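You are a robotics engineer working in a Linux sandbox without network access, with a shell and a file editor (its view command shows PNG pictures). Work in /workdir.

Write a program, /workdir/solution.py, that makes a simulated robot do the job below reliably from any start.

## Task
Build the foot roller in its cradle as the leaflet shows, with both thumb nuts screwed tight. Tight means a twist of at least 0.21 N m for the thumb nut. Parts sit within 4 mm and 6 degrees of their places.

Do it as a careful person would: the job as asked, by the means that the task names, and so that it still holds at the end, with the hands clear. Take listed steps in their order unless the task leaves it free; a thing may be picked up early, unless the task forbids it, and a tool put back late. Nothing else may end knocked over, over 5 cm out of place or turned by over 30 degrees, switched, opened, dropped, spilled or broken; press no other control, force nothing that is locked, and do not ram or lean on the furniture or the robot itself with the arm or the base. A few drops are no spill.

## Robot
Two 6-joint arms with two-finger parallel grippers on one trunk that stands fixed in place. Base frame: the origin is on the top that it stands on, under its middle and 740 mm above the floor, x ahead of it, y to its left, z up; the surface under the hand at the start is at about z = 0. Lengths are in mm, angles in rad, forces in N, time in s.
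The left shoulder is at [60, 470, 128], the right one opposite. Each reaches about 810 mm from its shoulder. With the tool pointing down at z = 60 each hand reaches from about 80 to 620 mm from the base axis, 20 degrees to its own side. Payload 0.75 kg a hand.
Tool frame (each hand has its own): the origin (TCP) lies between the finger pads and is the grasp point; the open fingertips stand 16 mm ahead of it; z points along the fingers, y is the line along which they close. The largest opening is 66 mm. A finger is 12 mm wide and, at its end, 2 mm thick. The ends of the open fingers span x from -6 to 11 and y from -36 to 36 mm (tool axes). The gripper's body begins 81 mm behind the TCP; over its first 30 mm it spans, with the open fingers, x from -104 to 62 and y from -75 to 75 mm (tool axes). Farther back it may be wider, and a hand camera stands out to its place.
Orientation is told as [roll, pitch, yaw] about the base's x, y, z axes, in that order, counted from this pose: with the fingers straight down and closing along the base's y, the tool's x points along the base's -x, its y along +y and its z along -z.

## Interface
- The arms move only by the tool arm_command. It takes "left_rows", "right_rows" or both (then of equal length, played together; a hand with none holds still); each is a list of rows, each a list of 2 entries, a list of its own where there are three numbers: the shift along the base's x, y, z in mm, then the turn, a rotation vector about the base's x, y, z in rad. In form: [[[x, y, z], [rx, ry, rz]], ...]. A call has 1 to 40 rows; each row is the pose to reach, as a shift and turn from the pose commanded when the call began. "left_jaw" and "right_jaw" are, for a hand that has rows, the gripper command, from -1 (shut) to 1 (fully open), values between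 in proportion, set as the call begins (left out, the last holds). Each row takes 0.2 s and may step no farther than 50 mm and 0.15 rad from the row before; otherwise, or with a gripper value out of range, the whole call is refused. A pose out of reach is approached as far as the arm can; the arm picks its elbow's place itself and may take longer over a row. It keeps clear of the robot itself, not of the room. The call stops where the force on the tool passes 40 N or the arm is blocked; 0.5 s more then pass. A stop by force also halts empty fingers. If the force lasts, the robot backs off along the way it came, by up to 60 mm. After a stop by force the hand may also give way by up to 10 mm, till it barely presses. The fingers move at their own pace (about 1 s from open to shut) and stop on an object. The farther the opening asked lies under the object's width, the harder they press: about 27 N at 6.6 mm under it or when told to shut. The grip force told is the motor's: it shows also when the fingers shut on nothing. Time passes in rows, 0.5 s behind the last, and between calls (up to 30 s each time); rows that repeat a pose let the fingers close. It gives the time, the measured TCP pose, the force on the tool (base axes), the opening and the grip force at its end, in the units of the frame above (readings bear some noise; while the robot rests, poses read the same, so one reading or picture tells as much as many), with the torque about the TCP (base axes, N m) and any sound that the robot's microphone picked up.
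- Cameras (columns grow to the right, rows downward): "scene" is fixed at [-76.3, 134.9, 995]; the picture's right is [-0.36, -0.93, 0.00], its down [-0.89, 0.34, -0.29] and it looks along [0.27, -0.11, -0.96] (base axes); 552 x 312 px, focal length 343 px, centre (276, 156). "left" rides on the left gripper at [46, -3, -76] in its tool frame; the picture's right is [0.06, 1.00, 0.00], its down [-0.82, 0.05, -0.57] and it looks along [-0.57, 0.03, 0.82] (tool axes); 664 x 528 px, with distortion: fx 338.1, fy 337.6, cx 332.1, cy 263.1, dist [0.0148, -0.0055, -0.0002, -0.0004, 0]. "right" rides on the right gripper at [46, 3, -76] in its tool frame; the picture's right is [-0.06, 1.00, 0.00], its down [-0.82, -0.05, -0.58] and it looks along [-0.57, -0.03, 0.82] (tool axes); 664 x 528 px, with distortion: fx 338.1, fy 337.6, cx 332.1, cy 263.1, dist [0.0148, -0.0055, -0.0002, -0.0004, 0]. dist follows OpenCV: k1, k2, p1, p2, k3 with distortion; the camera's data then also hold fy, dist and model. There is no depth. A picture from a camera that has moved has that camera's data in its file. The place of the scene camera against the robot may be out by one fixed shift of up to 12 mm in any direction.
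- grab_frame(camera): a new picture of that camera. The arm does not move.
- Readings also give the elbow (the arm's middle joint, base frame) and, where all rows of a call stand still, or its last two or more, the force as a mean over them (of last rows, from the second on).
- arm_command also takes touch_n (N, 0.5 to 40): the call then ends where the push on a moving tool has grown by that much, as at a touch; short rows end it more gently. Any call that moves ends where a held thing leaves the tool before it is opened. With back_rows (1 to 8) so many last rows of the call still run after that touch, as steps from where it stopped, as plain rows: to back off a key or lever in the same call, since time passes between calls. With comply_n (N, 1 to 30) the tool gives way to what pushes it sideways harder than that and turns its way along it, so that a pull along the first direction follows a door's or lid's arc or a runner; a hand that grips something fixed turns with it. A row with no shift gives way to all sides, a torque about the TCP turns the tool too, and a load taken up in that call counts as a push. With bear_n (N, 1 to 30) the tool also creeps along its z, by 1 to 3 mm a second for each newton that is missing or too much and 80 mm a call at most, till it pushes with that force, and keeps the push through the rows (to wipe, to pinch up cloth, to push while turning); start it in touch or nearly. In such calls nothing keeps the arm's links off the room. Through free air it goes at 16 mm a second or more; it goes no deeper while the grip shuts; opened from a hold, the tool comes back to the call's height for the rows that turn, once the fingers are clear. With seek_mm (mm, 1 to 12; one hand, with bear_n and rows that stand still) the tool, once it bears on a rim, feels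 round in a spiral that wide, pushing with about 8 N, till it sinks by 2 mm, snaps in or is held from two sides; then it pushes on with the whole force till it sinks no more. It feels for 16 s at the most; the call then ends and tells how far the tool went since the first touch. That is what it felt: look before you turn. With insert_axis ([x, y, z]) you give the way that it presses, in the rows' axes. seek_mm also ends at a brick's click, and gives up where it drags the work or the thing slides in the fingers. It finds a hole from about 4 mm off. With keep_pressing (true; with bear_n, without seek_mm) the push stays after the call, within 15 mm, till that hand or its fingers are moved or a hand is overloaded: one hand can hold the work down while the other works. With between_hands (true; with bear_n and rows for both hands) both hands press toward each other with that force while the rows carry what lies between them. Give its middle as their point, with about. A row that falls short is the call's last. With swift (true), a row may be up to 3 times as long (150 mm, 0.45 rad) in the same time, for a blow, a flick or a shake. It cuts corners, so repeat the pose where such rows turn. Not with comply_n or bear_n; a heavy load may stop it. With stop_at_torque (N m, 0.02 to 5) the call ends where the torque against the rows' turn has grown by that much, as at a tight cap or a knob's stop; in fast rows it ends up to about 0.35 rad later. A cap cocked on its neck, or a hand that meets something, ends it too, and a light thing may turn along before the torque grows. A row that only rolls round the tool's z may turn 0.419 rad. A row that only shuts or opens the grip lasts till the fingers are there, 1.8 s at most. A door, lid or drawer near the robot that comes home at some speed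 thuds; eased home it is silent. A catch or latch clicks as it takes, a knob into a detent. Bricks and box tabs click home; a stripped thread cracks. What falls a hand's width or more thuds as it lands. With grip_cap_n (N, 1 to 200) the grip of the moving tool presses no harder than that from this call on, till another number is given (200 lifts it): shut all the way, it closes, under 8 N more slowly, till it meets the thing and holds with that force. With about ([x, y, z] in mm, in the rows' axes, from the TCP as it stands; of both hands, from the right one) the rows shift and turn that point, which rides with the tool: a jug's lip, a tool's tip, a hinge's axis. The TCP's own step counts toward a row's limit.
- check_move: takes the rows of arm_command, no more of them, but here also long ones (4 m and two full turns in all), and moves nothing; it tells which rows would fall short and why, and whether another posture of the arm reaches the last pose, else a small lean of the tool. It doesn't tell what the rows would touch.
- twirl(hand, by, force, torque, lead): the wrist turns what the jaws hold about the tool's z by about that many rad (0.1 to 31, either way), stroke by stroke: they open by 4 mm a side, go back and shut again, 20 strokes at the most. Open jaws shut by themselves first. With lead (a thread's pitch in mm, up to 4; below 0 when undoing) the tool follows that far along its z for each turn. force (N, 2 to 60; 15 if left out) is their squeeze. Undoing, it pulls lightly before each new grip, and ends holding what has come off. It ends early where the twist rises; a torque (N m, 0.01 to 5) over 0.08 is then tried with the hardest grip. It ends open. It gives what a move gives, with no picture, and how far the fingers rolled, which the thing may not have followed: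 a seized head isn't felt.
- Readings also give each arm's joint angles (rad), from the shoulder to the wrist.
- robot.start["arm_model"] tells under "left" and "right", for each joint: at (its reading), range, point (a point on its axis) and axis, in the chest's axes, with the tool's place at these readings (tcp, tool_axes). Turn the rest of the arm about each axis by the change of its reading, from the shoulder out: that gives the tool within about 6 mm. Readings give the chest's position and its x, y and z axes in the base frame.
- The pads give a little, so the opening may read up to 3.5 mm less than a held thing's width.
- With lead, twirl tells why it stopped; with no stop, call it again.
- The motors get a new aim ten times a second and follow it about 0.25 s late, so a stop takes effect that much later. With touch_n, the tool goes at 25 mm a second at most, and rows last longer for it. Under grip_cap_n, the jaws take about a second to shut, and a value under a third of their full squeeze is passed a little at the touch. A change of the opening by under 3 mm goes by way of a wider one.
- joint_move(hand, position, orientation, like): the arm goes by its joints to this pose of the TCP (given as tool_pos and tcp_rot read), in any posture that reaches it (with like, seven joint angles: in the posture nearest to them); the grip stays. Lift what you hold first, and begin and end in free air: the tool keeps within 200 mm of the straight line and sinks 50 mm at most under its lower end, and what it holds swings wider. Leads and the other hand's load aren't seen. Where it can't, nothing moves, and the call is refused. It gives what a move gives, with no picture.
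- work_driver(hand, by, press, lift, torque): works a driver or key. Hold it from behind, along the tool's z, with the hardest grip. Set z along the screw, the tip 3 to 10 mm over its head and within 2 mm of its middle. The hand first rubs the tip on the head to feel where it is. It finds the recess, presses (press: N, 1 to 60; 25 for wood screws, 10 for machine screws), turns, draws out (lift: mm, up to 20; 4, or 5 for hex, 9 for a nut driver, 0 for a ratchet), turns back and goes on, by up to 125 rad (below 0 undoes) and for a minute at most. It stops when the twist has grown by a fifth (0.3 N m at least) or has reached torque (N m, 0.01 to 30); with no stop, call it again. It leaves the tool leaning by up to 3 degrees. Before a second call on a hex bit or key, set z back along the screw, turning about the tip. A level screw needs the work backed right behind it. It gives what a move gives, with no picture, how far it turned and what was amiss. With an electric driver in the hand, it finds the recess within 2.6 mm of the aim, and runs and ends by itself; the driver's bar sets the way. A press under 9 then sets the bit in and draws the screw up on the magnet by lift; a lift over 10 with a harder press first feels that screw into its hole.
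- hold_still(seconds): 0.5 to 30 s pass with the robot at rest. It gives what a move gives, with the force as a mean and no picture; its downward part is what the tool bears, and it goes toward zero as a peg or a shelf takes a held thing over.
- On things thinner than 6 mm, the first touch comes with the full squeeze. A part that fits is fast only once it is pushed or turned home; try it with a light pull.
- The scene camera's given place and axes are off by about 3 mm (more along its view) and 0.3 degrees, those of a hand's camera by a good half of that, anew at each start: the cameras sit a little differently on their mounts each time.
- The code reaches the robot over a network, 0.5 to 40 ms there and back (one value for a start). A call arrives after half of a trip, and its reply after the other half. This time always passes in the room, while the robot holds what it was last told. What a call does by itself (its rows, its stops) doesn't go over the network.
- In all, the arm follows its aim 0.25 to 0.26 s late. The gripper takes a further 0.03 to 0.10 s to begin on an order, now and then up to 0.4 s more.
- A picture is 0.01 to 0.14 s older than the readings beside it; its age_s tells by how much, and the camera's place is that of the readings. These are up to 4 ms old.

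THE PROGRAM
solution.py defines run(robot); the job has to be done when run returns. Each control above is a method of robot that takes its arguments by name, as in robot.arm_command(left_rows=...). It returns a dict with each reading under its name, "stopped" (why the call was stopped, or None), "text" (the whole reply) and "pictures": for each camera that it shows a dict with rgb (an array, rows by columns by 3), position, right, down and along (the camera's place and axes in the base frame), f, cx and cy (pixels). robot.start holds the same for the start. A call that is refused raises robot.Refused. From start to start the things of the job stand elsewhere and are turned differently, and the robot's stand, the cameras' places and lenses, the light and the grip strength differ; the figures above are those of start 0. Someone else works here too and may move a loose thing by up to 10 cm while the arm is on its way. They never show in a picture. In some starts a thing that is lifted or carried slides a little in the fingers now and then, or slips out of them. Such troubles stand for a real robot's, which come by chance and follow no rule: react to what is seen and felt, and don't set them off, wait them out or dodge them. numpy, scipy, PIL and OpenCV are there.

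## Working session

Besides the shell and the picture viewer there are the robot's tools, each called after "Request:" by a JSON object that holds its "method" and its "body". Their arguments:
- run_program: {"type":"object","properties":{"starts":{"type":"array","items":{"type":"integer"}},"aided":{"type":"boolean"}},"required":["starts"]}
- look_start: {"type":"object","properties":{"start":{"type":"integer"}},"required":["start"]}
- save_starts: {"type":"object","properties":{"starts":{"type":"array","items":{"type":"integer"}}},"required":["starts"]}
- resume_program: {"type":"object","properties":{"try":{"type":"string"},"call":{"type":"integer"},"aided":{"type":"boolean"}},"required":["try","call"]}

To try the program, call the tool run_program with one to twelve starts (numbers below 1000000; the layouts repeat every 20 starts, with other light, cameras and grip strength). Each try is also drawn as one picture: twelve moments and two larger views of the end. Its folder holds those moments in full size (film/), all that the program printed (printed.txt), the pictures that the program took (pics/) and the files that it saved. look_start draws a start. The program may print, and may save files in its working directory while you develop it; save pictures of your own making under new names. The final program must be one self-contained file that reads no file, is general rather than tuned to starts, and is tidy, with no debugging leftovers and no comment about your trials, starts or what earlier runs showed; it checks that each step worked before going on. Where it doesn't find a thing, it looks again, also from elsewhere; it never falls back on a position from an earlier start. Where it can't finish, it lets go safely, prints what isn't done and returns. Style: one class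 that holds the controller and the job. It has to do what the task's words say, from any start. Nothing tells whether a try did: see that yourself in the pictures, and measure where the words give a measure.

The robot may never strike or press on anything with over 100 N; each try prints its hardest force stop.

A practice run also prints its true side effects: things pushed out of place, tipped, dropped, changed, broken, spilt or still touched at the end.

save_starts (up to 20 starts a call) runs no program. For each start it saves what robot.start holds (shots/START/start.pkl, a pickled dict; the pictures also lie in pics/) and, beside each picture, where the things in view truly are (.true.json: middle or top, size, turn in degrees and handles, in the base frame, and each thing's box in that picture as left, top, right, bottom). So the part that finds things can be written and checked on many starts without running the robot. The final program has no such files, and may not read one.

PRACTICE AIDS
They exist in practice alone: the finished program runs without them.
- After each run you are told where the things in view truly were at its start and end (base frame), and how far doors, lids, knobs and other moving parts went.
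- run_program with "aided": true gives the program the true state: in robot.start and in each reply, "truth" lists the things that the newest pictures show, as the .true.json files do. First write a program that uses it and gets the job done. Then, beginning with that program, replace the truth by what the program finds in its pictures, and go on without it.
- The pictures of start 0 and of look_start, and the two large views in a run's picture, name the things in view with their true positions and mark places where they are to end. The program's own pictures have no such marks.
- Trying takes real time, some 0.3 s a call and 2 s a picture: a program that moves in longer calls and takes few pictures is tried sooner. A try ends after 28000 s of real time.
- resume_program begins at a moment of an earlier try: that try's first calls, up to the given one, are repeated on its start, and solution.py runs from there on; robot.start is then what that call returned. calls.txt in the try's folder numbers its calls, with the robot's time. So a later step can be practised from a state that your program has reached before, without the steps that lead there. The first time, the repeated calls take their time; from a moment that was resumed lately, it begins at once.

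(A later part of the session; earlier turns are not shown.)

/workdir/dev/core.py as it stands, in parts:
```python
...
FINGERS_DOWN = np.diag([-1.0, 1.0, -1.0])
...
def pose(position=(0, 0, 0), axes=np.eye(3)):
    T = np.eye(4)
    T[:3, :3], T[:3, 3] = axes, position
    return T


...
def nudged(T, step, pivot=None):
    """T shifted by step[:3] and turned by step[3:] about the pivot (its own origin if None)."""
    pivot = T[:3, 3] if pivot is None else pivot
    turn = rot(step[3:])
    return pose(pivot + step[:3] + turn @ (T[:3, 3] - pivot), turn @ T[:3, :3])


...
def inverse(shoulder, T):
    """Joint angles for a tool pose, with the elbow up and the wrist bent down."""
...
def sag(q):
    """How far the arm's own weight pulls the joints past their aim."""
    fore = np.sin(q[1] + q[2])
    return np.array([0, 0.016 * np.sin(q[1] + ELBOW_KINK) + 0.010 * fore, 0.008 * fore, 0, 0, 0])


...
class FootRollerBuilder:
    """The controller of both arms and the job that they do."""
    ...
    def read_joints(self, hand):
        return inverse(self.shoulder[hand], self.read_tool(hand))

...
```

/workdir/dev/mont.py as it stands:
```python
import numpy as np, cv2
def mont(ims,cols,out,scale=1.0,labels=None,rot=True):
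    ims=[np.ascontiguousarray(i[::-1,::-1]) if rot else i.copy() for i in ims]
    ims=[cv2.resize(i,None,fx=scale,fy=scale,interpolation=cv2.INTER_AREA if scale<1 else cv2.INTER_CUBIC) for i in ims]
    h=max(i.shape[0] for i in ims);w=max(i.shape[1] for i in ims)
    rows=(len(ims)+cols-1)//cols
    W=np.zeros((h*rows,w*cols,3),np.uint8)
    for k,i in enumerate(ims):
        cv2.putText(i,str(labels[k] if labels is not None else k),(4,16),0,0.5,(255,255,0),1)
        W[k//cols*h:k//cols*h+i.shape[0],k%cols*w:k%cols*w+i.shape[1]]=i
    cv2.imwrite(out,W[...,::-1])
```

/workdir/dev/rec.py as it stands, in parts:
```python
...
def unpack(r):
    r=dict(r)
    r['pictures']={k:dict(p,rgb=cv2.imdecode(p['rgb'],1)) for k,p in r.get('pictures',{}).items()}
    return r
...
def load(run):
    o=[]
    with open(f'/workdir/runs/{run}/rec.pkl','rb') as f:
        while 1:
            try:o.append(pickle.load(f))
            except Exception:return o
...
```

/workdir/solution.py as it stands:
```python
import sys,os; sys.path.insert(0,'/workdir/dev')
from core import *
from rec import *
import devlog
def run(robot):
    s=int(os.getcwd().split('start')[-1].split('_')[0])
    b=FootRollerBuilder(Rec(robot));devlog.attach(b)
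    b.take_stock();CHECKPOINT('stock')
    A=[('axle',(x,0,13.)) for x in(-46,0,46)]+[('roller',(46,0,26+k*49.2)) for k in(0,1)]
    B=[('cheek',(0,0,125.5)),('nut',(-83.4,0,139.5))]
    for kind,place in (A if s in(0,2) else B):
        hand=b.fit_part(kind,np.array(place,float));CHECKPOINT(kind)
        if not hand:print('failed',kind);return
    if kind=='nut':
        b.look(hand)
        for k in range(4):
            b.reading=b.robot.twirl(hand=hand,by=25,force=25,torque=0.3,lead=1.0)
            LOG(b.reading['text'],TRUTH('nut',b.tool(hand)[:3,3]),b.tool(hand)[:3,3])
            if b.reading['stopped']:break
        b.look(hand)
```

```bash
cd /workdir/runs; for s in 0 2 12 4; do echo == $s; cut -c1-230 007_start$s/log.txt; done; ls 007_start12
cat > /workdir/dev/m.py <<'EOF'
import sys,cv2,glob,numpy as np
from mont import mont
# usage: m.py scale cols [crop x0,y0,x1,y1] files...
sc=float(sys.argv[1]);cols=int(sys.argv[2]);fs=sys.argv[3:];crop=None
if ',' in fs[0] and '/' not in fs[0]:crop=list(map(int,fs.pop(0).split(',')))
ims=[cv2.imread(f)[...,::-1] for f in fs]
if crop:ims=[i[crop[1]:crop[3],crop[0]:crop[2]] for i in ims]
mont(ims,cols,'/workdir/pics/h.png',sc,[f.split('start')[-1][:-4] for f in fs],rot=False)
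EOF
python ../dev/m.py 0.5 2 007_start{0,2}/v*close.jpg 007_start12/v*.jpg
```

```text
== 0
[44 74] stock [283.67  33.48] [('axle', [414.0, 193.0]), ('axle', [412.0, 238.0]), ('axle', [410.0, 283.0]), ('roller', [394.0, 72.0]), ('roller', [288.0, 246.0]), ('roller', [138.0, 81.0]), ('roller', [205.0, 321.0]), ('bead', [4
[44 74] CHECKPOINT stock
[44 74] PLAN axle [-46.   0.  13.] left 0.00 [413.8  192.84]
[46 89] close axle 37 0.40 [-1.12 -0.17 -0.29 -0.    0.   -0.  ] [412.69 192.67   5.89] ([411.0, 187.0, 69.0], -88.0, 0, [6.0, 131.0])
[46 89] CHECKPOINT axle
== 2
[44 75] stock [326.1  -16.85] [('axle', [451.0, 180.0]), ('axle', [449.0, 226.0]), ('axle', [447.0, 272.0]), ('roller', [316.0, 222.0]), ('roller', [598.0, 252.0]), ('roller', [454.0, 376.0]), ('roller', [180.0, 207.0]), ('bead', 
[44 75] CHECKPOINT stock
[44 75] PLAN axle [-46.   0.  13.] left 0.24 [447.38 271.72]
[46 90] close axle 34 0.34 [-2.49  1.52 -0.33 -0.    0.   -0.  ] [444.89 273.24   5.63] ([449.0, 269.0, 69.0], -88.0, 0, [6.0, 131.0])
[46 90] CHECKPOINT axle
== 12
[44 75] stock [231.66 -16.87] [('axle', [316.0, 109.0]), ('axle', [313.0, 154.0]), ('axle', [311.0, 198.0]), ('roller', [107.0, -30.0]), ('roller', [122.0, 116.0]), ('roller', [261.0, 357.0]), ('roller', [168.0, 228.0]), ('bead', 
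[44 75] CHECKPOINT stock
[44 75] PLAN cheek [  0.    0.  125.5] right 0.00 [ 332.43 -376.52]
[46 89] close cheek 144 0.99 [-0.43  0.28  2.21 -0.   -0.   -0.  ] [ 332.   -376.24    1.79] ([328.0, -380.0, 7.0], 170.0, 0, [0.0, 14.0])
[49 92] steer 2 [-0.17  0.23] z 4.10
[50 93] pre-grip [ 1.05 -0.16  1.29  0.    0.   -0.01]
[51 95] grip [ 0.35 -0.34 -0.04 -0.    0.01 -0.01] 47.50 30.90 ([328.0, -381.0, 7.0], 170.0, 0, [0.0, 14.0])
[52 97] lifted 47.50 None [ 330.3  -377.2    44.66] ([327.0, -382.0, 51.0], 170.0, 0, [43.0, 58.0])
[54 101] held 117 0.91 [  0.37  -0.79  -0.83  -0.81 -13.71  -5.94] [232.03 -18.59 169.97] ([230.0, -22.0, 176.0], -90.0, 1, [167.0, 186.0])
[54 101] sight 0 0.00 [0. 0. 0.] [0. 0. 0.]
[62 108] steer 6 [0.37 0.11] z 4.10
[63 109] sunk (0, 0, 0) 2.47 [ 0.79  0.38 -2.47] 0.01 [ 5.49 14.06 -0.12  3.13 -1.15 -1.99] ([230.0, -20.0, 152.0], -90.0, 1, [144.0, 160.0])
[68 114] steer 4 [ 0.19 -0.08] z 4.80
[69 115] sunk (0, 0, 0) -3.29 [ 0.27 -0.47  3.29] 0.01 [ 3.05  6.54  1.16  3.33 -8.28 -1.47] ([231.0, -21.0, 158.0], -90.0, 0, [150.0, 165.0])
[73 118] steer 3 [-0.13  0.25] z 3.00
[74 120] sunk (1.3, 0.0, 0) -2.94 [ 1.05 -0.19  2.94] 0.00 [ 0.96  9.41  4.67  3.47 -3.1  -0.68] ([231.0, -20.0, 157.0], -90.0, 1, [149.0, 165.0])
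[85 128] steer 10 [-0.28 -0.44] z 3.30
[86 130] sunk (0.6500000000000001, 1.12583302491977, 0) -2.78 [1.06 0.79 2.78] 0.01 [ 0.81 14.63 -3.36  5.35  2.76  0.92] ([230.0, -20.0, 157.0], -90.0, 1, [149.0, 165.0])
[93 135] steer 6 [ 0.22 -0.24] z 3.00
[94 136] sunk (-0.6499999999999997, 1.1258330249197703, 0) -3.43 [-1.42  0.98  3.43] 0.01 [ 1.07 14.94 -3.41  1.2   1.19 -3.17] ([229.0, -23.0, 158.0], -90.0, 1, [150.0, 166.0])
[105 145] steer 10 [ 0.24 -0.45] z 3.90
[106 146] sunk (-1.3, 1.5920408388915593e-16, 0) -1.28 [-0.14 -0.35  1.28] 0.01 [ 1.34 12.28 -1.1   2.57  4.42 -2.15] ([231.0, -21.0, 156.0], -90.0, 1, [148.0, 163.0])
[110 149] steer 3 [ 0.25 -0.2 ] z 3.00
[111 151] sunk (-0.6500000000000006, -1.1258330249197699, 0) -2.46 [-2.06 -1.43  2.46] 0.01 [ 0.79  9.63 -3.23  2.67 -2.03 -2.02] ([232.0, -23.0, 157.0], -90.0, 0, [149.0, 165.0])
[115 154] steer 3 [0.26 0.18] z 2.60
[116 155] sunk (0.6500000000000001, -1.12583302491977, 0) -2.56 [ 2.23 -2.29  2.56] 0.01 [ 0.91 15.28 -9.57  0.56  9.67 -2.98] ([233.0, -19.0, 157.0], -90.0, 1, [149.0, 166.0])
[116 155] CHECKPOINT cheek
== 4
[44 75] stock [277.62  31.37] [('axle', [335.0, 301.0]), ('axle', [357.0, 338.0]), ('axle', [380.0, 378.0]), ('roller', [187.0, 186.0]), ('roller', [509.0, 398.0]), ('roller', [85.0, 264.0]), ('roller', [229.0, 419.0]), ('bead', [
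[44 75] CHECKPOINT stock
[44 75] PLAN cheek [  0.    0.  125.5] right 0.08 [ 379.94 -117.33]
[46 91] close cheek 140 0.97 [-0.21  0.16 -0.35  0.    0.    0.  ] [ 379.73 -117.17   -0.05] ([381.0, -119.0, 7.0], -78.0, 0, [0.0, 14.0])
[50 94] steer 3 [ 0.15 -0.07] z 3.20
[51 95] pre-grip [ 1.32  1.71  2.88  0.02 -0.01  0.  ]
[52 97] grip [ 0.54  0.81  0.16  0.01 -0.    0.  ] 47.90 32.40 ([382.0, -119.0, 7.0], -78.0, 0, [0.0, 14.0])
[53 99] lifted 47.90 None [ 377.16 -120.18   40.48] ([378.0, -122.0, 48.0], -78.0, 1, [39.0, 56.0])
[55 102] held 125 0.93 [ 1.28  0.94 -0.54 -0.9  -0.31  1.85] [275.13  30.84 163.98] ([278.0, 29.0, 171.0], -90.0, 0, [163.0, 178.0])
[55 102] sight 0 0.00 [0. 0. 0.] [0. 0. 0.]
[60 106] steer 3 [0.32 0.06] z 2.90
[61 107] sunk (0, 0, 0) -0.45 [-0.19 -0.37  0.45] 0.01 [-4.57  4.95  1.35 -1.11  3.56  0.87] ([281.0, 31.0, 155.0], -90.0, 1, [147.0, 163.0])
[78 120] steer 15 [ 0.06 -0.97] z 9.60
[79 122] sunk (0, 0, 0) -2.63 [0.31 0.96 2.63] 0.01 [-3.12 17.87 -4.09 -1.03  3.92  3.31] ([280.0, 32.0, 158.0], -90.0, 1, [150.0, 165.0])
[91 131] steer 11 [-0.01  0.03] z 2.30
[92 132] sunk (1.3, 0.0, 0) -4.33 [0.95 1.16 4.33] 0.00 [-2.87  5.22 11.49  1.66 -6.34  1.13] ([280.0, 32.0, 159.0], -90.0, 1, [152.0, 166.0])
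[101 139] steer 8 [-0.41 -0.04] z 3.30
[102 140] sunk (0.6500000000000001, 1.12583302491977, 0) -1.93 [0.55 0.91 1.93] 0.01 [-1.95  7.95 -0.51  1.23  8.03 -1.02] ([280.0, 32.0, 157.0], -90.0, 1, [149.0, 164.0])
[106 144] steer 3 [-0.26  0.26] z 5.90
[107 146] sunk (-0.6499999999999997, 1.1258330249197703, 0) -2.54 [-1.08  1.63  2.54] 0.01 [-1.2  17.38 -6.7   1.48  5.51 -1.95] ([279.0, 30.0, 158.0], -90.0, 1, [149.0, 166.0])
[119 155] steer 11 [-0.18 -0.49] z 5.60
[120 156] sunk (-1.3, 1.5920408388915593e-16, 0) -3.24 [-0.25 -0.82  3.24] 0.01 [-1.04 12.56  5.76 -0.61  3.7  -0.34] ([281.0, 31.0, 158.0], -90.0, 0, [150.0, 166.0])
[125 161] steer 4 [-0.04 -0.22] z 1.70
[126 162] sunk (-0.6500000000000006, -1.1258330249197699, 0) 0.75 [-1.26 -0.5  -0.75] 0.01 [-0.56  4.52 -5.81 -0.06  8.47  1.27] ([281.0, 30.0, 154.0], -90.0, 1, [146.0, 163.0])
[138 171] steer 11 [-0.33  0.22] z 5.00
[139 173] sunk (0.6500000000000001, -1.12583302491977, 0) -4.55 [-1.52 -0.28  4.55] 0.01 [-0.37  9.89  4.25 -1.47 -4.78  1.24] ([281.0, 30.0, 159.0], -90.0, 1, [151.0, 168.0])
[139 173] CHECKPOINT cheek
calls.txt
film
film.png
log.txt
pics
printed.txt
rec.pkl
solution.py
state_116.pkl
state_44.pkl
v0046_close.jpg
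v0054_sight.jpg
```

View /workdir/pics/h.png

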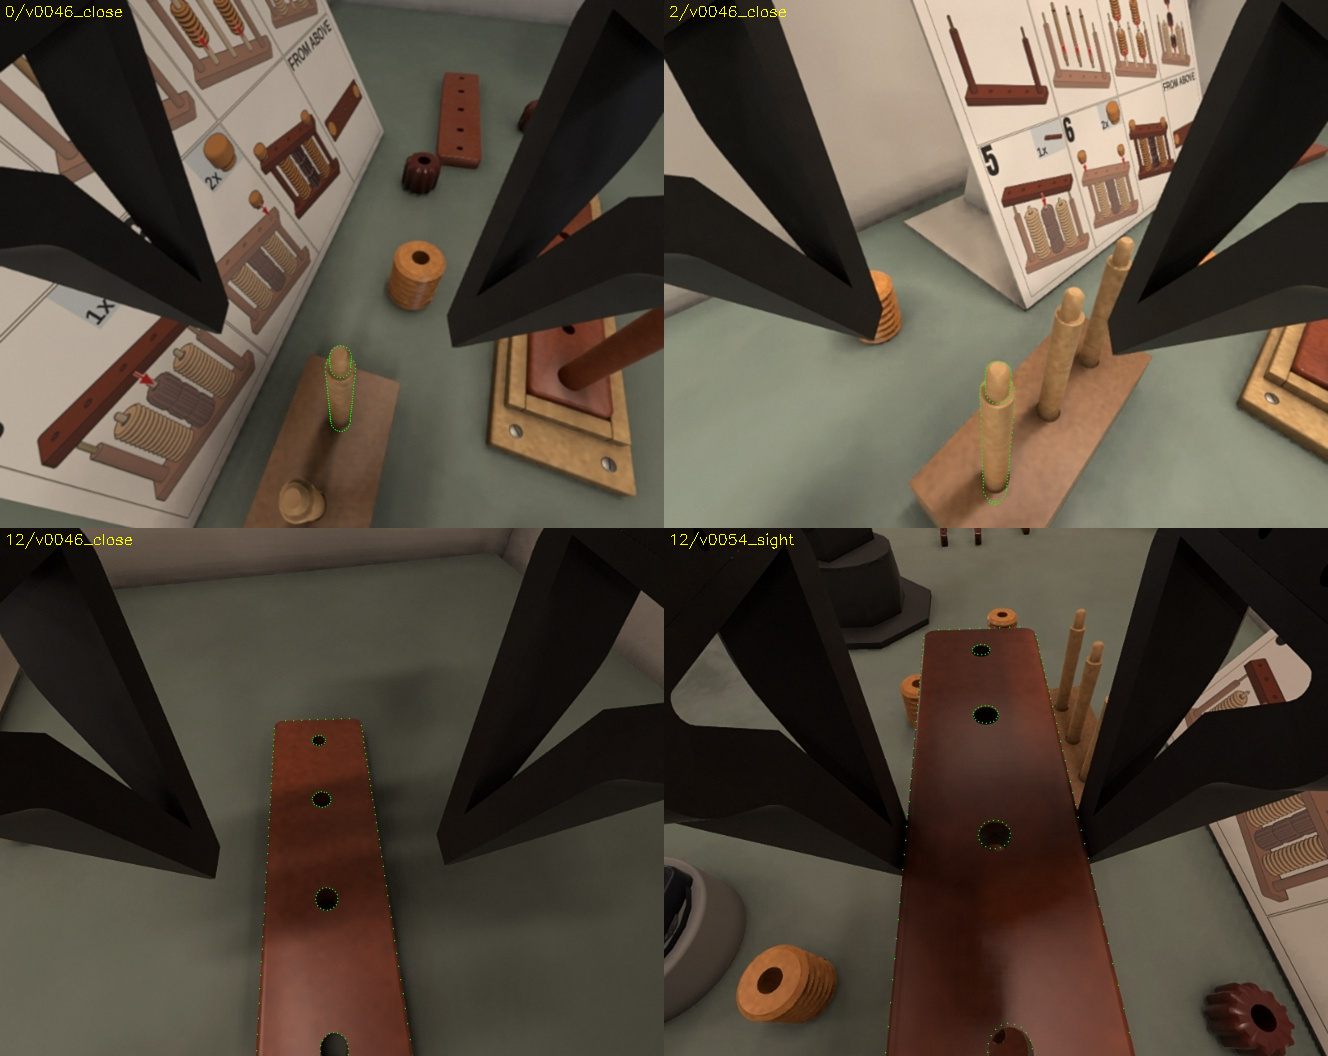

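```bash
cd /workdir/dev; cat > j.py <<'EOF'
import sys
from core import *
from rec import *
np.set_printoptions(suppress=True,precision=1,linewidth=200,formatter={'float':lambda x:'%6.1f'%x})
def series(run,hand):
    log=load(run)
    class R: start=unpack(log[0][2])
    b=FootRollerBuilder(R)
    aim=pose(b.aim[hand][:3,3],FINGERS_DOWN)
    out=[]
    for n,(name,k,r) in enumerate(log):
        if name=='arm_command' and hand+'_rows' in k:
            aim=nudged(aim,np.ravel(k[hand+'_rows'][-1]));b.reading=r
            out.append((n,len(k[hand+'_rows']),inverse(b.shoulder[hand],aim),b.read_joints(hand),r))
    return out
if __name__=='__main__':
    run,hand,a,z=sys.argv[1],sys.argv[2],int(sys.argv[3]),int(sys.argv[4])
    S=series(run,hand)
    for (n0,_,a0,q0,_),(n,rows,a1,q1,r) in zip(S,S[1:]):
        if a<=n<=z:print('%3d %2d'%(n,rows),'dA',np.clip((a1-a0)*1e3,-999,999),'dq',np.clip((q1-q0)*1e3,-999,999),'str',(a1+sag(q1)-q1)*1e3,np.array(r[hand+'_ft_force']))
EOF
python j.py 007_start12 right 50 116
```

```text
 50  2 dA [   0.0   14.1    0.0   -0.0    0.0    0.0] dq [  -1.4    9.0    0.9    1.6   -2.9   -2.3] str [   3.6    8.5    2.2    0.8    7.4    0.9] [   0.3   -0.6    1.9]
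 51  3 dA [   0.0    0.0    0.0    0.0    0.0    0.0] dq [   0.5    4.6   -0.0   -0.5    1.2   -0.2] str [   3.1    3.9    2.2    1.3    6.2    1.1] [   2.4   -0.2    3.3]
 52  8 dA [   2.1 -121.1  -69.8   -6.6  157.6   -4.0] dq [   2.8 -103.3  -54.5   -5.4  158.6   -2.7] str [   2.5  -14.5  -12.2    0.1    5.2   -0.2] [  -0.9   -0.8   -5.6]
 53 19 dA [ 881.4  528.1 -999.0   -2.8  635.7 -868.9] dq [ 885.5  519.8 -999.0   -2.9  640.1 -868.3] str [  -1.6    3.0    2.8    0.2    0.8   -0.8] [   1.6    4.1    0.8]
 55  2 dA [   7.2   28.9  -21.1   -6.6   13.1   13.6] dq [   0.2   19.0    1.2   -5.6    3.0    8.9] str [   5.4   13.2  -19.5   -0.8   10.9    3.9] [  -3.3   -8.3   -2.8]
 56  3 dA [  -0.2   -8.9   40.7    2.1  -33.2   -7.7] dq [  -0.1    0.6   16.8    0.3  -25.2   -4.9] str [   5.2    3.8    4.4    0.9    3.0    1.2] [   1.8    3.6    1.5]
 57  1 dA [   0.0    0.0   -0.0    5.9    4.3    0.0] dq [  -0.5   -0.6    4.9    7.5   -1.7   -0.7] str [   5.7    4.3   -0.5   -0.6    9.0    2.0] [   0.7    1.7    0.5]
 58  1 dA [   0.0    0.0   -0.0    1.4    2.1    0.0] dq [   0.9    1.1   -1.3   -1.6    1.7   -0.4] str [   4.8    3.3    0.8    2.4    9.3    2.3] [   1.3    3.6    1.5]
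 59  1 dA [   0.0    0.0   -0.0    1.2    1.8    0.0] dq [  -0.1   -0.4    1.0   -0.0   -0.6   -0.0] str [   4.9    3.7   -0.2    3.5   11.7    2.3] [   1.7    3.2    1.6]
 60  1 dA [   0.0    0.0   -0.0    1.3    1.5    0.0] dq [  -0.3   -2.1    8.6    0.8   -3.1   -1.9] str [   5.2    5.8   -8.8    4.1   16.3    4.2] [   2.6    3.5    0.9]
 61  1 dA [   0.0    0.0   -0.0    1.1   -3.4    0.0] dq [  -0.3    1.3   -1.9    1.5    8.8    2.3] str [   5.5    4.5   -6.9    3.7    4.1    1.9] [  -2.0   -5.7   -2.7]
 62  1 dA [   0.0    0.0   -0.0    0.4   -8.1    0.0] dq [   0.2   -0.2   -0.4    1.5   -9.6   -1.2] str [   5.3    4.7   -6.5    2.6    5.6    3.1] [   0.0    0.1    0.0]
 63  4 dA [   0.0   22.8    0.4   -0.0   -0.2    0.0] dq [   0.1   14.5   -1.6    1.3   -1.8    0.6] str [   5.2   13.2   -4.6    1.3    7.2    2.5] [   0.5    1.7    1.3]
 64  6 dA [  -0.0  -35.1  -12.7  -13.2   10.7    5.9] dq [   1.9   -4.3   -4.9   -8.2   11.7    0.4] str [   3.3  -17.6  -12.4   -3.7    6.2    8.0] [   0.7    0.6   -3.8]
 65  1 dA [   0.0    0.0   -0.0    0.9   -3.3    0.0] dq [   0.3   -0.7    0.6   -1.9   -0.5    0.2] str [   3.0  -16.9  -13.0   -0.9    3.4    7.8] [   0.8    0.6   -4.5]
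 66  1 dA [   0.0    0.0   -0.0    1.8   -3.3    0.0] dq [   0.3   -4.8   -1.6    0.0   -8.6   -1.4] str [   2.7  -12.2  -11.4    0.9    8.8    9.2] [   3.4    5.1   -1.4]
 67  1 dA [  -0.0   -0.0    0.0    1.3    4.7   -0.0] dq [   0.2   -0.7   -0.7    1.9    8.9    4.7] str [   2.5  -11.5  -10.7    0.3    4.6    4.5] [  -1.4   -2.7   -3.8]
 68  1 dA [   0.0    0.0   -0.0   -0.6   -1.8   -0.0] dq [  -0.2    0.2   -0.7    0.7   -1.4   -0.1] str [   2.7  -11.6  -10.0   -1.0    4.1    4.6] [   0.6    2.6   -2.2]
 69  4 dA [   0.0   24.2    0.4   -0.0   -0.2    0.0] dq [   0.0    6.8   -5.9   -2.5    3.7    1.6] str [   2.7    5.9   -3.7    1.5    0.2    3.0] [  -0.7   -3.9   -0.6]
 70  3 dA [  -2.4  -22.3   11.8   -1.5    0.9   -5.5] dq [  -0.2   -0.4    1.0    0.8   -0.4   -2.1] str [   0.5  -16.0    7.2   -0.8    1.5   -0.4] [   1.8    6.4   -0.3]
 71  1 dA [   0.0    0.0   -0.0    2.6   -2.8    0.0] dq [  -0.0    1.6    1.7    1.9   -0.7   -3.7] str [   0.5  -17.6    5.5   -0.1   -0.6    3.3] [   2.8   10.7    0.8]
 72  1 dA [   0.0    0.0   -0.0    1.2   -3.6    0.0] dq [  -0.3   -1.5    2.1    0.7   -2.4    0.9] str [   0.8  -16.1    3.5    0.4   -1.8    2.4] [   2.2    8.3   -0.5]
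 73  1 dA [   0.0    0.0   -0.0    1.1   -3.5    0.0] dq [   0.4   -4.0    3.1   -0.5   -6.8   -1.2] str [   0.4  -12.1    0.4    2.0    1.5    3.6] [   1.1    4.7   -0.8]
 74  4 dA [   0.0   20.5    0.3   -0.0   -0.1    0.0] dq [  -0.3   -0.3    0.7    0.3   -1.4   -0.1] str [   0.6    8.7   -0.1    1.7    2.7    3.8] [   0.0   -0.1    0.9]
 75  4 dA [   0.4  -15.9   -7.6   -6.9   10.4    6.2] dq [   0.4   -1.1    2.9   -1.7    6.3    2.0] str [   0.6   -6.1  -10.6   -3.5    6.9    8.0] [   1.1    1.9   -1.5]
 76  1 dA [   0.0    0.0   -0.0    4.3   -3.7    0.0] dq [  -0.5    0.1   -0.5    1.3    3.2    2.4] str [   1.1   -6.2  -10.1   -0.6    0.0    5.7] [  -1.6   -3.5   -4.3]
 77  1 dA [   0.0    0.0   -0.0    4.1   -5.6    0.0] dq [  -0.2    0.1   -0.4    0.7   -4.9   -0.8] str [   1.3   -6.3   -9.7    2.8   -0.7    6.6] [  -0.2    0.1   -1.8]
 78  1 dA [   0.0    0.0   -0.0    4.0   -1.8    0.0] dq [   0.2   -0.1   -0.3    6.7   -3.6   -0.1] str [   1.0   -6.2   -9.4    0.1    1.1    6.7] [   0.4    0.0   -2.0]
 79  1 dA [  -0.0   -0.0    0.0   -1.8    1.4   -0.0] dq [   0.1    0.4   -0.7    0.0    0.3    0.0] str [   1.0   -6.6   -8.8   -1.6    2.2    6.7] [  -0.1    1.1   -2.9]
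 80  1 dA [  -0.0   -0.0    0.0   -1.8    1.7   -0.0] dq [   0.8    1.2   -2.1   -2.2    1.3    0.6] str [   0.1   -7.7   -6.7   -1.3    2.6    6.1] [   0.9    2.3   -1.9]
 81  1 dA [  -0.0   -0.0    0.0   -1.5    2.4   -0.0] dq [  -0.3   -0.6    1.0    0.7   -2.2   -0.1] str [   0.5   -7.1   -7.6   -3.5    7.2    6.2] [   1.8    4.4   -0.3]
 82  1 dA [  -0.0   -0.0    0.0   -1.4    3.3   -0.0] dq [  -0.9   -0.3   -0.2   -5.4    0.6   -1.3] str [   1.4   -6.8   -7.4    0.5    9.9    7.5] [   2.2    6.6   -0.2]
 83  1 dA [   0.0   -0.0   -0.0    4.3    2.9    0.0] dq [   0.4   -0.3    0.7    3.2   11.4   -0.0] str [   0.9   -6.5   -8.1    1.7    1.4    7.5] [  -2.0   -2.5   -4.0]
 84  1 dA [   0.0    0.0   -0.0    1.2   -6.2    0.0] dq [   0.6    0.1   -0.5   -0.3  -10.2    2.1] str [   0.4   -6.6   -7.6    3.1    5.4    5.4] [   2.1    6.1   -0.1]
 85  1 dA [   0.0   -0.0    0.0    0.4    2.1   -0.0] dq [   0.0    0.0    0.0    0.0    0.0    0.0] str [   0.4   -6.6   -7.6    3.5    7.4    5.4] [   1.9    7.0   -0.3]
 86  4 dA [   0.0   21.0    0.3   -0.0   -0.1    0.0] dq [  -0.1    0.5    0.8   -0.0   -1.3   -0.0] str [   0.5   13.9   -8.1    3.5    8.6    5.4] [  -0.5   -2.0   -0.8]
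 87  4 dA [  -0.5  -20.9   -1.0  -11.8    3.7   -4.8] dq [  -0.6    0.0   -0.1   -5.3    8.8   -0.5] str [   0.6   -7.0   -9.0   -3.0    3.6    1.2] [  -0.8   -3.9   -3.9]
 88  1 dA [   0.0    0.0   -0.0    4.2   -0.2    0.0] dq [   0.0   -0.0   -0.3   -0.0    0.3   -0.0] str [   0.6   -7.0   -8.7    1.2    3.0    1.3] [  -1.2   -2.1   -2.7]
 89  1 dA [   0.0    0.0   -0.0    4.2   -0.2    0.0] dq [   0.3    0.7   -1.4    1.2    3.3    0.2] str [   0.3   -7.7   -7.3    4.2   -0.5    1.1] [  -1.3   -3.6   -3.6]
 90  1 dA [   0.0    0.0   -0.0    2.8   -1.7    0.0] dq [  -0.0   -0.5    0.2    6.6   -3.9   -1.3] str [   0.3   -7.2   -7.5    0.3    1.7    2.4] [   0.1    0.1   -3.1]
 91  1 dA [  -0.0   -0.0    0.0   -2.6    1.3   -0.0] dq [   0.1   -0.6    0.9   -2.1   -3.3    0.1] str [   0.2   -6.7   -8.5   -0.2    6.2    2.2] [   1.3    2.5   -1.1]
 92  1 dA [  -0.0   -0.0    0.0   -1.0    3.1   -0.0] dq [   0.1    0.4   -0.4    0.3   -1.0    0.1] str [   0.1   -7.1   -8.1   -1.6   10.2    2.1] [   3.0    7.0    0.5]
 93  1 dA [  -0.0   -0.0    0.0   -1.4    4.0   -0.0] dq [  -0.6   -0.9    1.9    0.8    2.5   -0.6] str [   0.7   -6.2  -10.0   -3.8   11.8    2.7] [   1.9    4.9   -0.8]
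 94  4 dA [   0.0   20.5    0.3   -0.0   -0.1    0.0] dq [  -0.0    0.1   -1.5   -3.2    4.7    1.4] str [   0.8   14.2   -8.2   -0.6    7.0    1.3] [  -0.8   -2.1    0.6]
 95  3 dA [   0.8  -19.7    0.4   -6.1   -9.2    0.6] dq [   0.5    1.3   -1.4   -3.8   -4.5   -1.5] str [   1.0   -6.8   -6.4   -3.0    2.4    3.4] [   1.5    4.4   -0.8]
 96  1 dA [  -0.0   -0.0    0.0   -1.0    3.7   -0.0] dq [  -0.5   -0.1    0.1    0.7   -1.9   -0.3] str [   1.5   -6.7   -6.4   -4.7    7.9    3.6] [   2.4    8.0    1.4]
 97  1 dA [  -0.0   -0.0    0.0   -0.7    4.9   -0.0] dq [   0.3   -0.7    0.9   -0.7    1.7    0.2] str [   1.2   -6.0   -7.4   -4.7   11.2    3.5] [   2.1    7.4    0.8]
 98  1 dA [  -0.0   -0.0    0.0   -0.8    3.1   -0.0] dq [   0.3   -0.6    1.2   -3.3    9.0    1.5] str [   0.9   -5.4   -8.6   -2.2    5.3    2.0] [   0.5   -0.6   -2.6]
 99  1 dA [   0.0    0.0   -0.0    1.3   -4.9    0.0] dq [   0.1   -0.5    0.7   -1.1   -2.7    1.2] str [   0.8   -5.0   -9.3    0.2    3.1    0.8] [  -0.4    1.3   -1.8]
100  1 dA [   0.0    0.0   -0.0    2.0   -3.5    0.0] dq [   0.2    1.2   -2.8   -0.7    3.5   -0.1] str [   0.6   -6.1   -6.5    2.8   -4.0    0.9] [  -1.1   -4.6   -4.4]
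101  1 dA [  -0.0   -0.0    0.0    2.2   -3.9    0.0] dq [  -0.7   -0.4    0.9    0.2  -13.2   -0.8] str [   1.3   -5.7   -7.3    4.8    5.4    1.8] [   1.2    3.1   -0.7]
102  1 dA [   0.0    0.0   -0.0    3.1    5.4    0.0] dq [   0.0    0.0   -0.1    1.9    0.8    0.1] str [   1.3   -5.7   -7.2    6.0   10.0    1.7] [   2.2    6.0   -0.9]
103  1 dA [   0.0    0.0   -0.0    1.7    5.0    0.0] dq [   0.4   -0.3   -0.5    4.2    9.8    0.1] str [   0.9   -5.5   -6.7    3.5    5.3    1.6] [   0.0   -0.1   -2.9]
104  1 dA [  -0.0   -0.0    0.0   -2.3   -2.1   -0.0] dq [  -0.4    1.6   -3.0    1.2    3.9   -0.5] str [   1.2   -7.1   -3.8   -0.0   -0.8    2.1] [  -0.3   -1.9   -2.7]
105  1 dA [  -0.0   -0.0    0.0   -2.6   -2.7   -0.0] dq [   0.1   -1.9    2.9   -1.7   -8.0    0.5] str [   1.1   -5.2   -6.7   -0.9    4.6    1.6] [   0.8    3.2   -1.8]
106  4 dA [   0.0   22.4    0.3   -0.0   -0.1    0.0] dq [   0.1    5.7   -0.6   -1.6   -3.7   -0.6] str [   1.0   11.5   -5.8    0.7    8.2    2.3] [  -0.9   -4.4   -0.3]
107  4 dA [  -0.5  -27.7    1.3   -0.9   -6.6    0.4] dq [   0.3   -0.8    2.7   -1.9   -2.7   -0.6] str [   0.2  -15.4   -7.2    1.7    4.2    3.3] [   0.6    2.8   -2.5]
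108  1 dA [  -0.0    0.0    0.0   -2.5    0.9   -0.0] dq [   0.0   -5.8    2.3   -0.6   -6.2    1.3] str [   0.2   -9.7   -9.5   -0.1   11.3    2.0] [   3.1    9.7    0.9]
109  1 dA [   0.0    0.0   -0.0   -1.9    3.7   -0.0] dq [  -0.6   -1.3    1.9    2.0    5.4   -0.8] str [   0.8   -8.4  -11.4   -4.1    9.6    2.8] [   1.1    3.1   -1.6]
110  1 dA [  -0.0   -0.0    0.0   -2.5   -2.1   -0.0] dq [   0.4    1.0   -1.5   -2.5   -1.5   -0.7] str [   0.4   -9.3   -9.9   -4.0    9.0    3.5] [   3.1    8.0    0.0]
111  4 dA [   0.0   20.6    0.3   -0.0   -0.1    0.0] dq [  -0.1    2.4   -1.6   -4.9    7.2    1.1] str [   0.5    8.9   -8.0    0.9    1.7    2.4] [  -2.7   -7.8   -2.9]
112  3 dA [  -0.1  -16.0   -4.0    7.0   -2.8   -0.3] dq [  -0.0   -0.4    1.5    7.6   -4.8   -1.1] str [   0.4   -6.6  -13.5    0.3    3.7    3.2] [  -1.6   -2.0   -3.8]
113  1 dA [  -0.0   -0.0    0.0   -1.4   -5.6    0.0] dq [  -0.1    0.6   -1.8    0.8   -3.8    0.1] str [   0.6   -7.2  -11.7   -1.8    1.9    3.1] [  -0.1   -0.4   -3.1]
114  1 dA [  -0.0   -0.0    0.0   -1.9   -1.5   -0.0] dq [  -0.2   -1.2    1.5    0.7   -2.2   -0.0] str [   0.8   -6.0  -13.2   -4.4    2.7    3.1] [  -0.4   -1.5   -2.7]
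115  1 dA [  -0.0   -0.0    0.0   -2.1   -0.9   -0.0] dq [   0.4    1.1   -2.0   -2.5    2.2    1.0] str [   0.4   -7.1  -11.3   -4.1   -0.4    2.1] [  -0.9   -2.9   -3.2]
116  4 dA [   0.0   19.6    0.2   -0.0   -0.1    0.0] dq [  -0.2   -2.1    3.3   -2.8  -13.9    0.6] str [   0.6   14.6  -14.4   -1.3   13.4    1.4] [   0.4    1.8    1.5]
```

```bash
cd /workdir/dev; cat > j2.py <<'EOF'
from j import *
run,hand,a,z=sys.argv[1],sys.argv[2],int(sys.argv[3]),int(sys.argv[4])
S=series(run,hand)
for (n0,_,a0,q0,r0),(n,rows,a1,q1,r) in zip(S,S[1:]):
    J=lambda r:np.array(r[hand+'_joint angles'])[[0,1,3,4,5,6]]
    if a<=n<=z:print('%3d %2d'%(n,rows),'dA',np.clip((a1-a0)*1e3,-999,999),'dJ',((J(r)-J(r0))*1e3).round().astype(int).tolist(),'dpos',np.array(r[hand+'_tool_pos'])-r0[hand+'_tool_pos'],((np.array(r[hand+'_tcp_rot'])-r0[hand+'_tcp_rot'])*1e3).round().astype(int))
EOF
python j2.py 007_start12 right 56 100
```

```text
 56  3 dA [  -0.2   -8.9   40.7    2.1  -33.2   -7.7] dJ [0, 0, 19, 0, -28, -6] dpos [   0.6    1.7   -5.4] [-2 -7  7]
 57  1 dA [   0.0    0.0   -0.0    5.9    4.3    0.0] dJ [0, 0, 4, 7, 0, -1] dpos [  -1.4   -0.2   -1.3] [8 0 1]
 58  1 dA [   0.0    0.0   -0.0    1.4    2.1    0.0] dJ [0, 0, 1, 0, 0, 0] dpos [  -0.1    0.0   -0.1] [-1  2  1]
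 59  1 dA [   0.0    0.0   -0.0    1.2    1.8    0.0] dJ [0, 0, 0, 0, 0, 0] dpos [   0.0   -0.1   -0.1] [0 0 0]
 60  1 dA [   0.0    0.0   -0.0    1.3    1.5    0.0] dJ [0, 0, 4, 0, 0, 0] dpos [  -0.4   -1.1   -1.5] [2 3 2]
 61  1 dA [   0.0    0.0   -0.0    1.1   -3.4    0.0] dJ [0, 0, 0, 0, 7, 0] dpos [  -0.6   -1.2    0.0] [ 4  7 -3]
 62  1 dA [   0.0    0.0   -0.0    0.4   -8.1    0.0] dJ [0, 0, 0, 2, -11, 0] dpos [   0.3    2.0    0.1] [ -2 -10   2]
 63  4 dA [   0.0   22.8    0.4   -0.0   -0.2    0.0] dJ [0, 14, -2, 2, 0, 0] dpos [   0.1    1.2   -6.6] [ 5 10  0]
 64  6 dA [  -0.0  -35.1  -12.7  -13.2   10.7    5.9] dJ [2, -4, -5, -9, 11, 0] dpos [   0.2   -1.6    3.8] [-7  5  0]
 65  1 dA [   0.0    0.0   -0.0    0.9   -3.3    0.0] dJ [0, -2, 0, -2, 0, 0] dpos [   0.2   -0.1    0.2] [-2  0  0]
 66  1 dA [   0.0    0.0   -0.0    1.8   -3.3    0.0] dJ [0, -5, 0, 0, -9, 0] dpos [   0.5    1.8    2.7] [ -5 -14   2]
 67  1 dA [  -0.0   -0.0    0.0    1.3    4.7   -0.0] dJ [0, 0, -2, 2, 9, 5] dpos [  -1.0   -1.4    0.6] [ 4  6 -5]
 68  1 dA [   0.0    0.0   -0.0   -0.6   -1.8   -0.0] dJ [0, 0, 0, 2, -2, 0] dpos [   0.1    0.4    0.1] [ 0 -2  0]
 69  4 dA [   0.0   24.2    0.4   -0.0   -0.2    0.0] dJ [0, 7, -5, -2, 4, 0] dpos [   0.7    0.5   -1.5] [-1  5 -2]
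 70  3 dA [  -2.4  -22.3   11.8   -1.5    0.9   -5.5] dJ [0, 0, 0, 0, 0, 0] dpos [  -0.1   -0.1   -0.1] [1 0 2]
 71  1 dA [   0.0    0.0   -0.0    2.6   -2.8    0.0] dJ [0, 0, 5, 2, -4, -4] dpos [  -0.4    0.0   -1.3] [3 2 4]
 72  1 dA [   0.0    0.0   -0.0    1.2   -3.6    0.0] dJ [0, -2, 0, 0, 0, -1] dpos [   0.0    0.0    0.1] [ 0 -2 -1]
 73  1 dA [   0.0    0.0   -0.0    1.1   -3.5    0.0] dJ [0, -3, 4, 0, -9, 0] dpos [   0.1    0.6    1.0] [-3 -7  2]
 74  4 dA [   0.0   20.5    0.3   -0.0   -0.1    0.0] dJ [0, 0, 1, 0, 0, 0] dpos [   0.1    0.1   -0.1] [ 0 -1  0]
 75  4 dA [   0.4  -15.9   -7.6   -6.9   10.4    6.2] dJ [0, 0, -1, 0, 9, 1] dpos [  -0.5   -1.8   -0.2] [ 1  8 -2]
 76  1 dA [   0.0    0.0   -0.0    4.3   -3.7    0.0] dJ [0, 0, 0, 0, 4, 2] dpos [  -0.2   -0.5    0.1] [ 2  2 -3]
 77  1 dA [   0.0    0.0   -0.0    4.1   -5.6    0.0] dJ [0, 0, 0, 0, -7, 0] dpos [   0.3    1.0    0.0] [-1 -5  1]
 78  1 dA [   0.0    0.0   -0.0    4.0   -1.8    0.0] dJ [0, 0, 0, 5, -2, 0] dpos [  -1.1    1.2    0.0] [ 5 -6  1]
 79  1 dA [  -0.0   -0.0    0.0   -1.8    1.4   -0.0] dJ [0, 0, 0, 2, 0, 0] dpos [   0.0    0.1    0.0] [0 0 0]
 80  1 dA [  -0.0   -0.0    0.0   -1.8    1.7   -0.0] dJ [0, 0, 0, 0, -2, 0] dpos [   0.1    0.2    0.1] [-2  1  0]
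 81  1 dA [  -0.0   -0.0    0.0   -1.5    2.4   -0.0] dJ [0, 0, 0, 0, -2, 0] dpos [   0.1    0.2    0.0] [ 0 -2  0]
 82  1 dA [  -0.0   -0.0    0.0   -1.4    3.3   -0.0] dJ [0, -2, 0, -7, 0, 0] dpos [   1.4   -0.6    0.3] [-5  2  0]
 83  1 dA [   0.0   -0.0   -0.0    4.3    2.9    0.0] dJ [0, 2, 0, 3, 13, 0] dpos [  -1.6   -2.0    0.0] [ 7 10  0]
 84  1 dA [   0.0    0.0   -0.0    1.2   -6.2    0.0] dJ [0, -2, 0, 0, -11, 0] dpos [   0.5    2.1    0.0] [ -4 -10  -1]
 85  1 dA [   0.0   -0.0    0.0    0.4    2.1   -0.0] dJ [0, 0, 0, 0, 0, 0] dpos [   0.0    0.0    0.0] [0 0 0]
 86  4 dA [   0.0   21.0    0.3   -0.0   -0.1    0.0] dJ [0, 2, 0, 0, 0, 0] dpos [   0.1    0.1   -0.5] [0 0 0]
 87  4 dA [  -0.5  -20.9   -1.0  -11.8    3.7   -4.8] dJ [0, 0, 0, -5, 9, 0] dpos [   0.7   -2.1    0.2] [-2 10 -1]
 88  1 dA [   0.0    0.0   -0.0    4.2   -0.2    0.0] dJ [0, 0, 0, 0, 0, 0] dpos [   0.0    0.0    0.1] [0 0 0]
 89  1 dA [   0.0    0.0   -0.0    4.2   -0.2    0.0] dJ [0, 0, 0, 2, 2, 0] dpos [  -0.5   -0.2    0.1] [2 2 0]
 90  1 dA [   0.0    0.0   -0.0    2.8   -1.7    0.0] dJ [0, 0, 0, 5, -2, 0] dpos [  -1.0    1.1    0.0] [ 5 -6  2]
 91  1 dA [  -0.0   -0.0    0.0   -2.6    1.3   -0.0] dJ [0, 0, 0, -2, -4, 0] dpos [   0.5    0.3    0.0] [-3 -2  0]
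 92  1 dA [  -0.0   -0.0    0.0   -1.0    3.1   -0.0] dJ [0, 0, 0, 0, -1, 0] dpos [   0.0    0.3   -0.1] [ 0 -1  0]
 93  1 dA [  -0.0   -0.0    0.0   -1.4    4.0   -0.0] dJ [0, 0, 0, 0, 5, 0] dpos [  -0.2   -0.9   -0.1] [2 3 0]
 94  4 dA [   0.0   20.5    0.3   -0.0   -0.1    0.0] dJ [0, 0, 0, -2, 3, 0] dpos [   0.4   -0.8    0.5] [-2  4 -2]
 95  3 dA [   0.8  -19.7    0.4   -6.1   -9.2    0.6] dJ [0, 0, 0, -3, -7, 0] dpos [   0.9    1.0   -0.2] [-5 -3  2]
 96  1 dA [  -0.0   -0.0    0.0   -1.0    3.7   -0.0] dJ [0, 0, 0, 0, -1, 0] dpos [   0.2    0.3    0.0] [ 0 -2  0]
 97  1 dA [  -0.0   -0.0    0.0   -0.7    4.9   -0.0] dJ [0, 0, 0, 0, 1, 0] dpos [  -0.2   -0.5    0.1] [0 2 0]
 98  1 dA [  -0.0   -0.0    0.0   -0.8    3.1   -0.0] dJ [0, 0, 0, -4, 11, 0] dpos [  -0.2   -2.1    0.1] [ 0 10 -2]
 99  1 dA [   0.0    0.0   -0.0    1.3   -4.9    0.0] dJ [0, 0, 0, -1, -2, 0] dpos [   0.3    0.3    0.0] [-2 -2 -1]
100  1 dA [   0.0    0.0   -0.0    2.0   -3.5    0.0] dJ [0, 0, -2, 0, 2, 0] dpos [   0.0   -0.1    0.3] [0 2 0]
```

```bash
cd /workdir/runs; cat 005_start1/solution.py; echo ------; cat 004_start1/solution.py | head -70; echo -----; cat 003_start0/solution.py | head -60; head -c 3000 005_start1/printed.txt
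```

```text
import sys; sys.path.insert(0,'/workdir/dev')
from lib0 import *
from k0 import *
def run(robot):
    b=B(robot); t=time.time()
    for h in SH: b.cmd[h]=(b.cmd[h][0]+[0,0,9],R0.copy())
    ch={h:chain(robot.start,h) for h in SH}
    rng=np.random.default_rng(1)
    mode={322:0,318:1,349:2,333:3}[int(robot.start['left_tool_pos'][0])]
    def both(Q,tag,**ex):
        a={}
        for h in SH:
            T0=pose(*b.cmd[h]);Ts=[forward(ch[h],q) for q in Q[h]]
            a[h+'_rows']=[gap(T0,T).reshape(2,3).tolist() for T in Ts];b.cmd[h]=(Ts[-1][:3,3],Ts[-1][:3,:3])
        b.r=robot.arm_command(**a)
        b.log.append(dict(kind='both',tag=tag,q={h:Q[h][-1].copy() for h in SH},r={k:v for k,v in b.r.items() if k not in('pictures','truth')},**ex))
    try:
        q0={}
        for h,p in(('left',[330,130,210]),('right',[200,-60,210])):
            b.move(h,p,ori(az(h,p)));q0[h]=inverse(ch[h],pose(*b.cmd[h]),ch[h].at)
        if mode==0:
            for d in list(range(1,25))+list(range(23,-25,-1))+list(range(-23,10)):
                both({h:[q0[h]+np.array([1,1,-1,1,1,1])*d/1000] for h in SH},'tri')
        else:
            qc={h:q0[h].copy() for h in SH}
            for i in range(12):
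                goal={h:tool_of(b.r,h)[:3,3]+rng.normal(0,2,3)*[1,1,0] for h in SH}
                E=[]
                for k in range(10):
                    Q={}
                    for h in SH:
                        e=goal[h]-tool_of(b.r,h)[:3,3];J=forward(ch[h],qc[h],True)[1];d=np.zeros(6)
                        if mode==1: d=np.linalg.solve(J,np.r_[e[:2],0,0,0,0])*0.7
                        else: d[3:5]=np.linalg.solve(J[:2,3:5],e[:2])*0.7
                        Q[h]=[qc[h]+d*s for s in([1] if mode<3 else[.4,.75,1])];qc[h]=qc[h]+d
                    both(Q,'servo')
                    E.append([np.linalg.norm((goal[h]-tool_of(b.r,h)[:3,3])[:2]) for h in SH])
                b.log.append(dict(kind='E',E=np.array(E).T))
    finally:
        b.save(); print(time.time()-t,b.r['time'])
------
import sys; sys.path.insert(0,'/workdir/dev')
from lib0 import *
from k0 import *
def run(robot):
    b=B(robot); t=time.time()
    for h in SH: b.cmd[h]=(b.cmd[h][0],R0.copy())
    ch={h:chain(robot.start,h) for h in SH}
    rng=np.random.default_rng(int(abs(robot.start['left_tool_pos'][0])*10))
    def both(Q,tag):
        a={}
        for h in SH:
            T0=pose(*b.cmd[h]);Ts=[forward(ch[h],q) for q in Q[h]]
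            a[h+'_rows']=[gap(T0,T).reshape(2,3).tolist() for T in Ts];b.cmd[h]=(Ts[-1][:3,3],Ts[-1][:3,:3])
        b.r=robot.arm_command(**a)
        b.log.append(dict(kind='both',tag=tag,q={h:Q[h][-1] for h in SH},r={k:v for k,v in b.r.items() if k not in('pictures','truth')}))
    try:
        home={'left':[250,250,230],'right':[250,-250,230]}
        for h in SH: b.move(h,home[h],ori(az(h,home[h]))); b.snap(h,'home')
        b.snap('scene','home')
        fr=[x for l in b.log if l['kind']=='pic' for x in l['truth'] if x['name']=='roller frame'][0]
        c=np.array(fr['centre']);c[2]=40
        if abs(robot.start['left_tool_pos'][0]-322)<1:
            q0={}
            for h,p in(('left',[330,130,210]),('right',[200,-60,210])):
                b.move(h,p,ori(az(h,p)));q0[h]=inverse(ch[h],pose(*b.cmd[h]),ch[h].at)
            for i in range(5): both({h:[q0[h]]*8 for h in SH},'hold')
            for d in list(range(4,41,4))+list(range(36,-41,-4))+list(range(-36,1,4)):
                both({h:[q0[h]+np.array([1,1,-1,1,1,1])*d/1000] for h in SH},'tri')
            for i in range(12):
                both({h:[q0[h]+rng.choice([-1,1],6)*0.025] for h in SH},'off')
                both({h:[q0[h]] for h in SH},'back')
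                amp=[[14,-12,10,-8,6,-4,2,0],[12,12,-9,-9,6,6,-3,-3,0],[0]*9][i%3]
                both({h:[q0[h]+np.array([1,1,-1,1,1,1])*d/1000 for d in amp] for h in SH},'dith%d'%(i%3))
            for h in SH: b.move(h,home[h],ori(az(h,home[h])))
        for h in SH:
            n=0;q=inverse(ch[h],pose(*b.cmd[h]),ch[h].at);sg=1 if h=='left' else -1
            while n<16:
                lean=rng.choice([0,0,rng.uniform(-0.2,0.6)]);spin=sg*rng.uniform(-0.9,2.4);z=rng.uniform(195,270)
                R=rv(rng.normal(0,0.05,3))@ori(az(h,c),lean,spin)
                a=rng.uniform(0.1,0.3);d=R@[-np.sin(a),rng.uniform(-.2,.2),np.cos(a)]
                off=R@[46,0,-76]
                eye=c+d*(z+off[2]-c[2])/d[2];p=eye-off
                if p[0]>c[0]+60 or np.hypot(*p[:2])<170 or inverse(ch[h],pose(p+10*unit(p-SH[h]),R),q) is None: continue
                b.move(h,p,R,hold=1);b.snap(h,'f');n+=1
            b.move(h,home[h],ori(az(h,home[h])))
    finally:
        b.save(); print(time.time()-t,b.r['time'])
-----
import sys; sys.path.insert(0,'/workdir/dev')
from lib0 import *
def run(robot):
    b=B(robot); t=time.time()
    try:
        def go(h,p,lean=0,spin=0,tag='',**k):
            b.move(h,p,ori(az(h,p),lean,spin),**k); b.snap(h,tag)
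        go('right',[300,-300,235])
        go('left',[280,120,230],tag='f')
        go('left',[280,70,200],tag='f')
        go('left',[280,30,190],tag='f')
        go('left',[280,30,190],spin=1.1,tag='f')
        go('left',[230,30,190],spin=1.1,tag='f')
        go('left',[200,30,150],spin=1.25,tag='f')
        go('left',[200,30,105],spin=1.25,tag='f')
        go('left',[220,100,125],spin=1.15,tag='f')
        go('left',[220,100,200],spin=1.15,tag='f')
        go('left',[280,30,190],lean=0.35,tag='f')
        go('left',[280,-10,190],lean=0.35,tag='f')
        go('left',[330,232,190],spin=0.72,tag='ax')
        go('left',[370,232,125],spin=0.65,tag='ax')
        go('left',[330,232,190],spin=0.72,tag='ax')
        go('left',[287,241,120],tag='ro')
        go('left',[270,258,85],tag='ro')
        go('left',[250,278,85],lean=0.5,tag='ro')
        go('left',[250,200,200])
        go('right',[300,-217,110],tag='be')
        go('right',[290,-227,65],tag='be')
        go('right',[390,-213,110],tag='ch')
        go('right',[370,-213,70],spin=-0.6,tag='ch')
        go('right',[231,-322,110],tag='nu')
        go('right',[215,-336,55],tag='nu')
        go('right',[250,-250,200])
        go('right',[200,-60,220],lean=0.0)
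        b.move('left',[200,170,230],ori(-np.pi/2,0.9)); b.snap('left','grip')
        b.move('right',[200,-60,220],ori(0,0)); b.snap('left','grip')
        b.move('right',[200,-60,220],ori(np.pi/2,0),jaw=-1,hold=3); b.snap('left','grip'); b.snap('right','shut')
    finally:
        b.save(); print(time.time()-t,b.r['time'])
102.42471218109131 82.2
```

```bash
cd /workdir/dev; ls ../runs/004_start1; grep -n "def save" -A4 lib0.py; cat > t13.py <<'EOF'
import pickle,glob
from core import *
np.set_printoptions(suppress=True,precision=1,linewidth=200)
f=glob.glob('/workdir/runs/004_start1/*.pkl')[0]
L=pickle.load(open(f,'rb'))
for h,sh in(('left',[60,470,128.]),('right',[60,-470,128.])):
    def T(r):return pose(r[h+'_tool_pos'],Rotation.from_euler('xyz',r[h+'_tcp_rot']).as_matrix()@FINGERS_DOWN)
    B=[l for l in L if l['kind']=='both']
    rows=[];d={}
    for a,b in zip(B,B[1:]):
        q=np.array(b['r'][h+'_joint angles'])[[0,1,3,4,5,6]]
        if b['tag']=='back':rows.append((np.sign(b['q'][h]-a['q'][h]),(b['q'][h]-q)*1e3))
        if b['tag'].startswith('dith'):d.setdefault(b['tag'],[]).append(np.r_[(b['q'][h]-q)*1e3,b['r'][h+'_tool_pos']])
    S=np.array([r[0] for r in rows]);E=np.array([r[1] for r in rows])
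    for j in range(6):print(h,j,E[S[:,j]>0,j],E[S[:,j]<0,j])
    for k in d:print(k);print(np.array(d[k]))
EOF
python t13.py
```

```text
calls.txt
film
film.png
log.pkl
pics
printed.txt
solution.py
32:    def save(s):
33-        pickle.dump(dict(log=s.log,model=s.robot.start.get('arm_model')),open('log.pkl','wb'))Traceback (most recent call last):
  File "/workdir/dev/t13.py", line 8, in <module>
    B=[l for l in L if l['kind']=='both']
                       ~^^^^^^^^
TypeError: string indices must be integers, not 'str'
```

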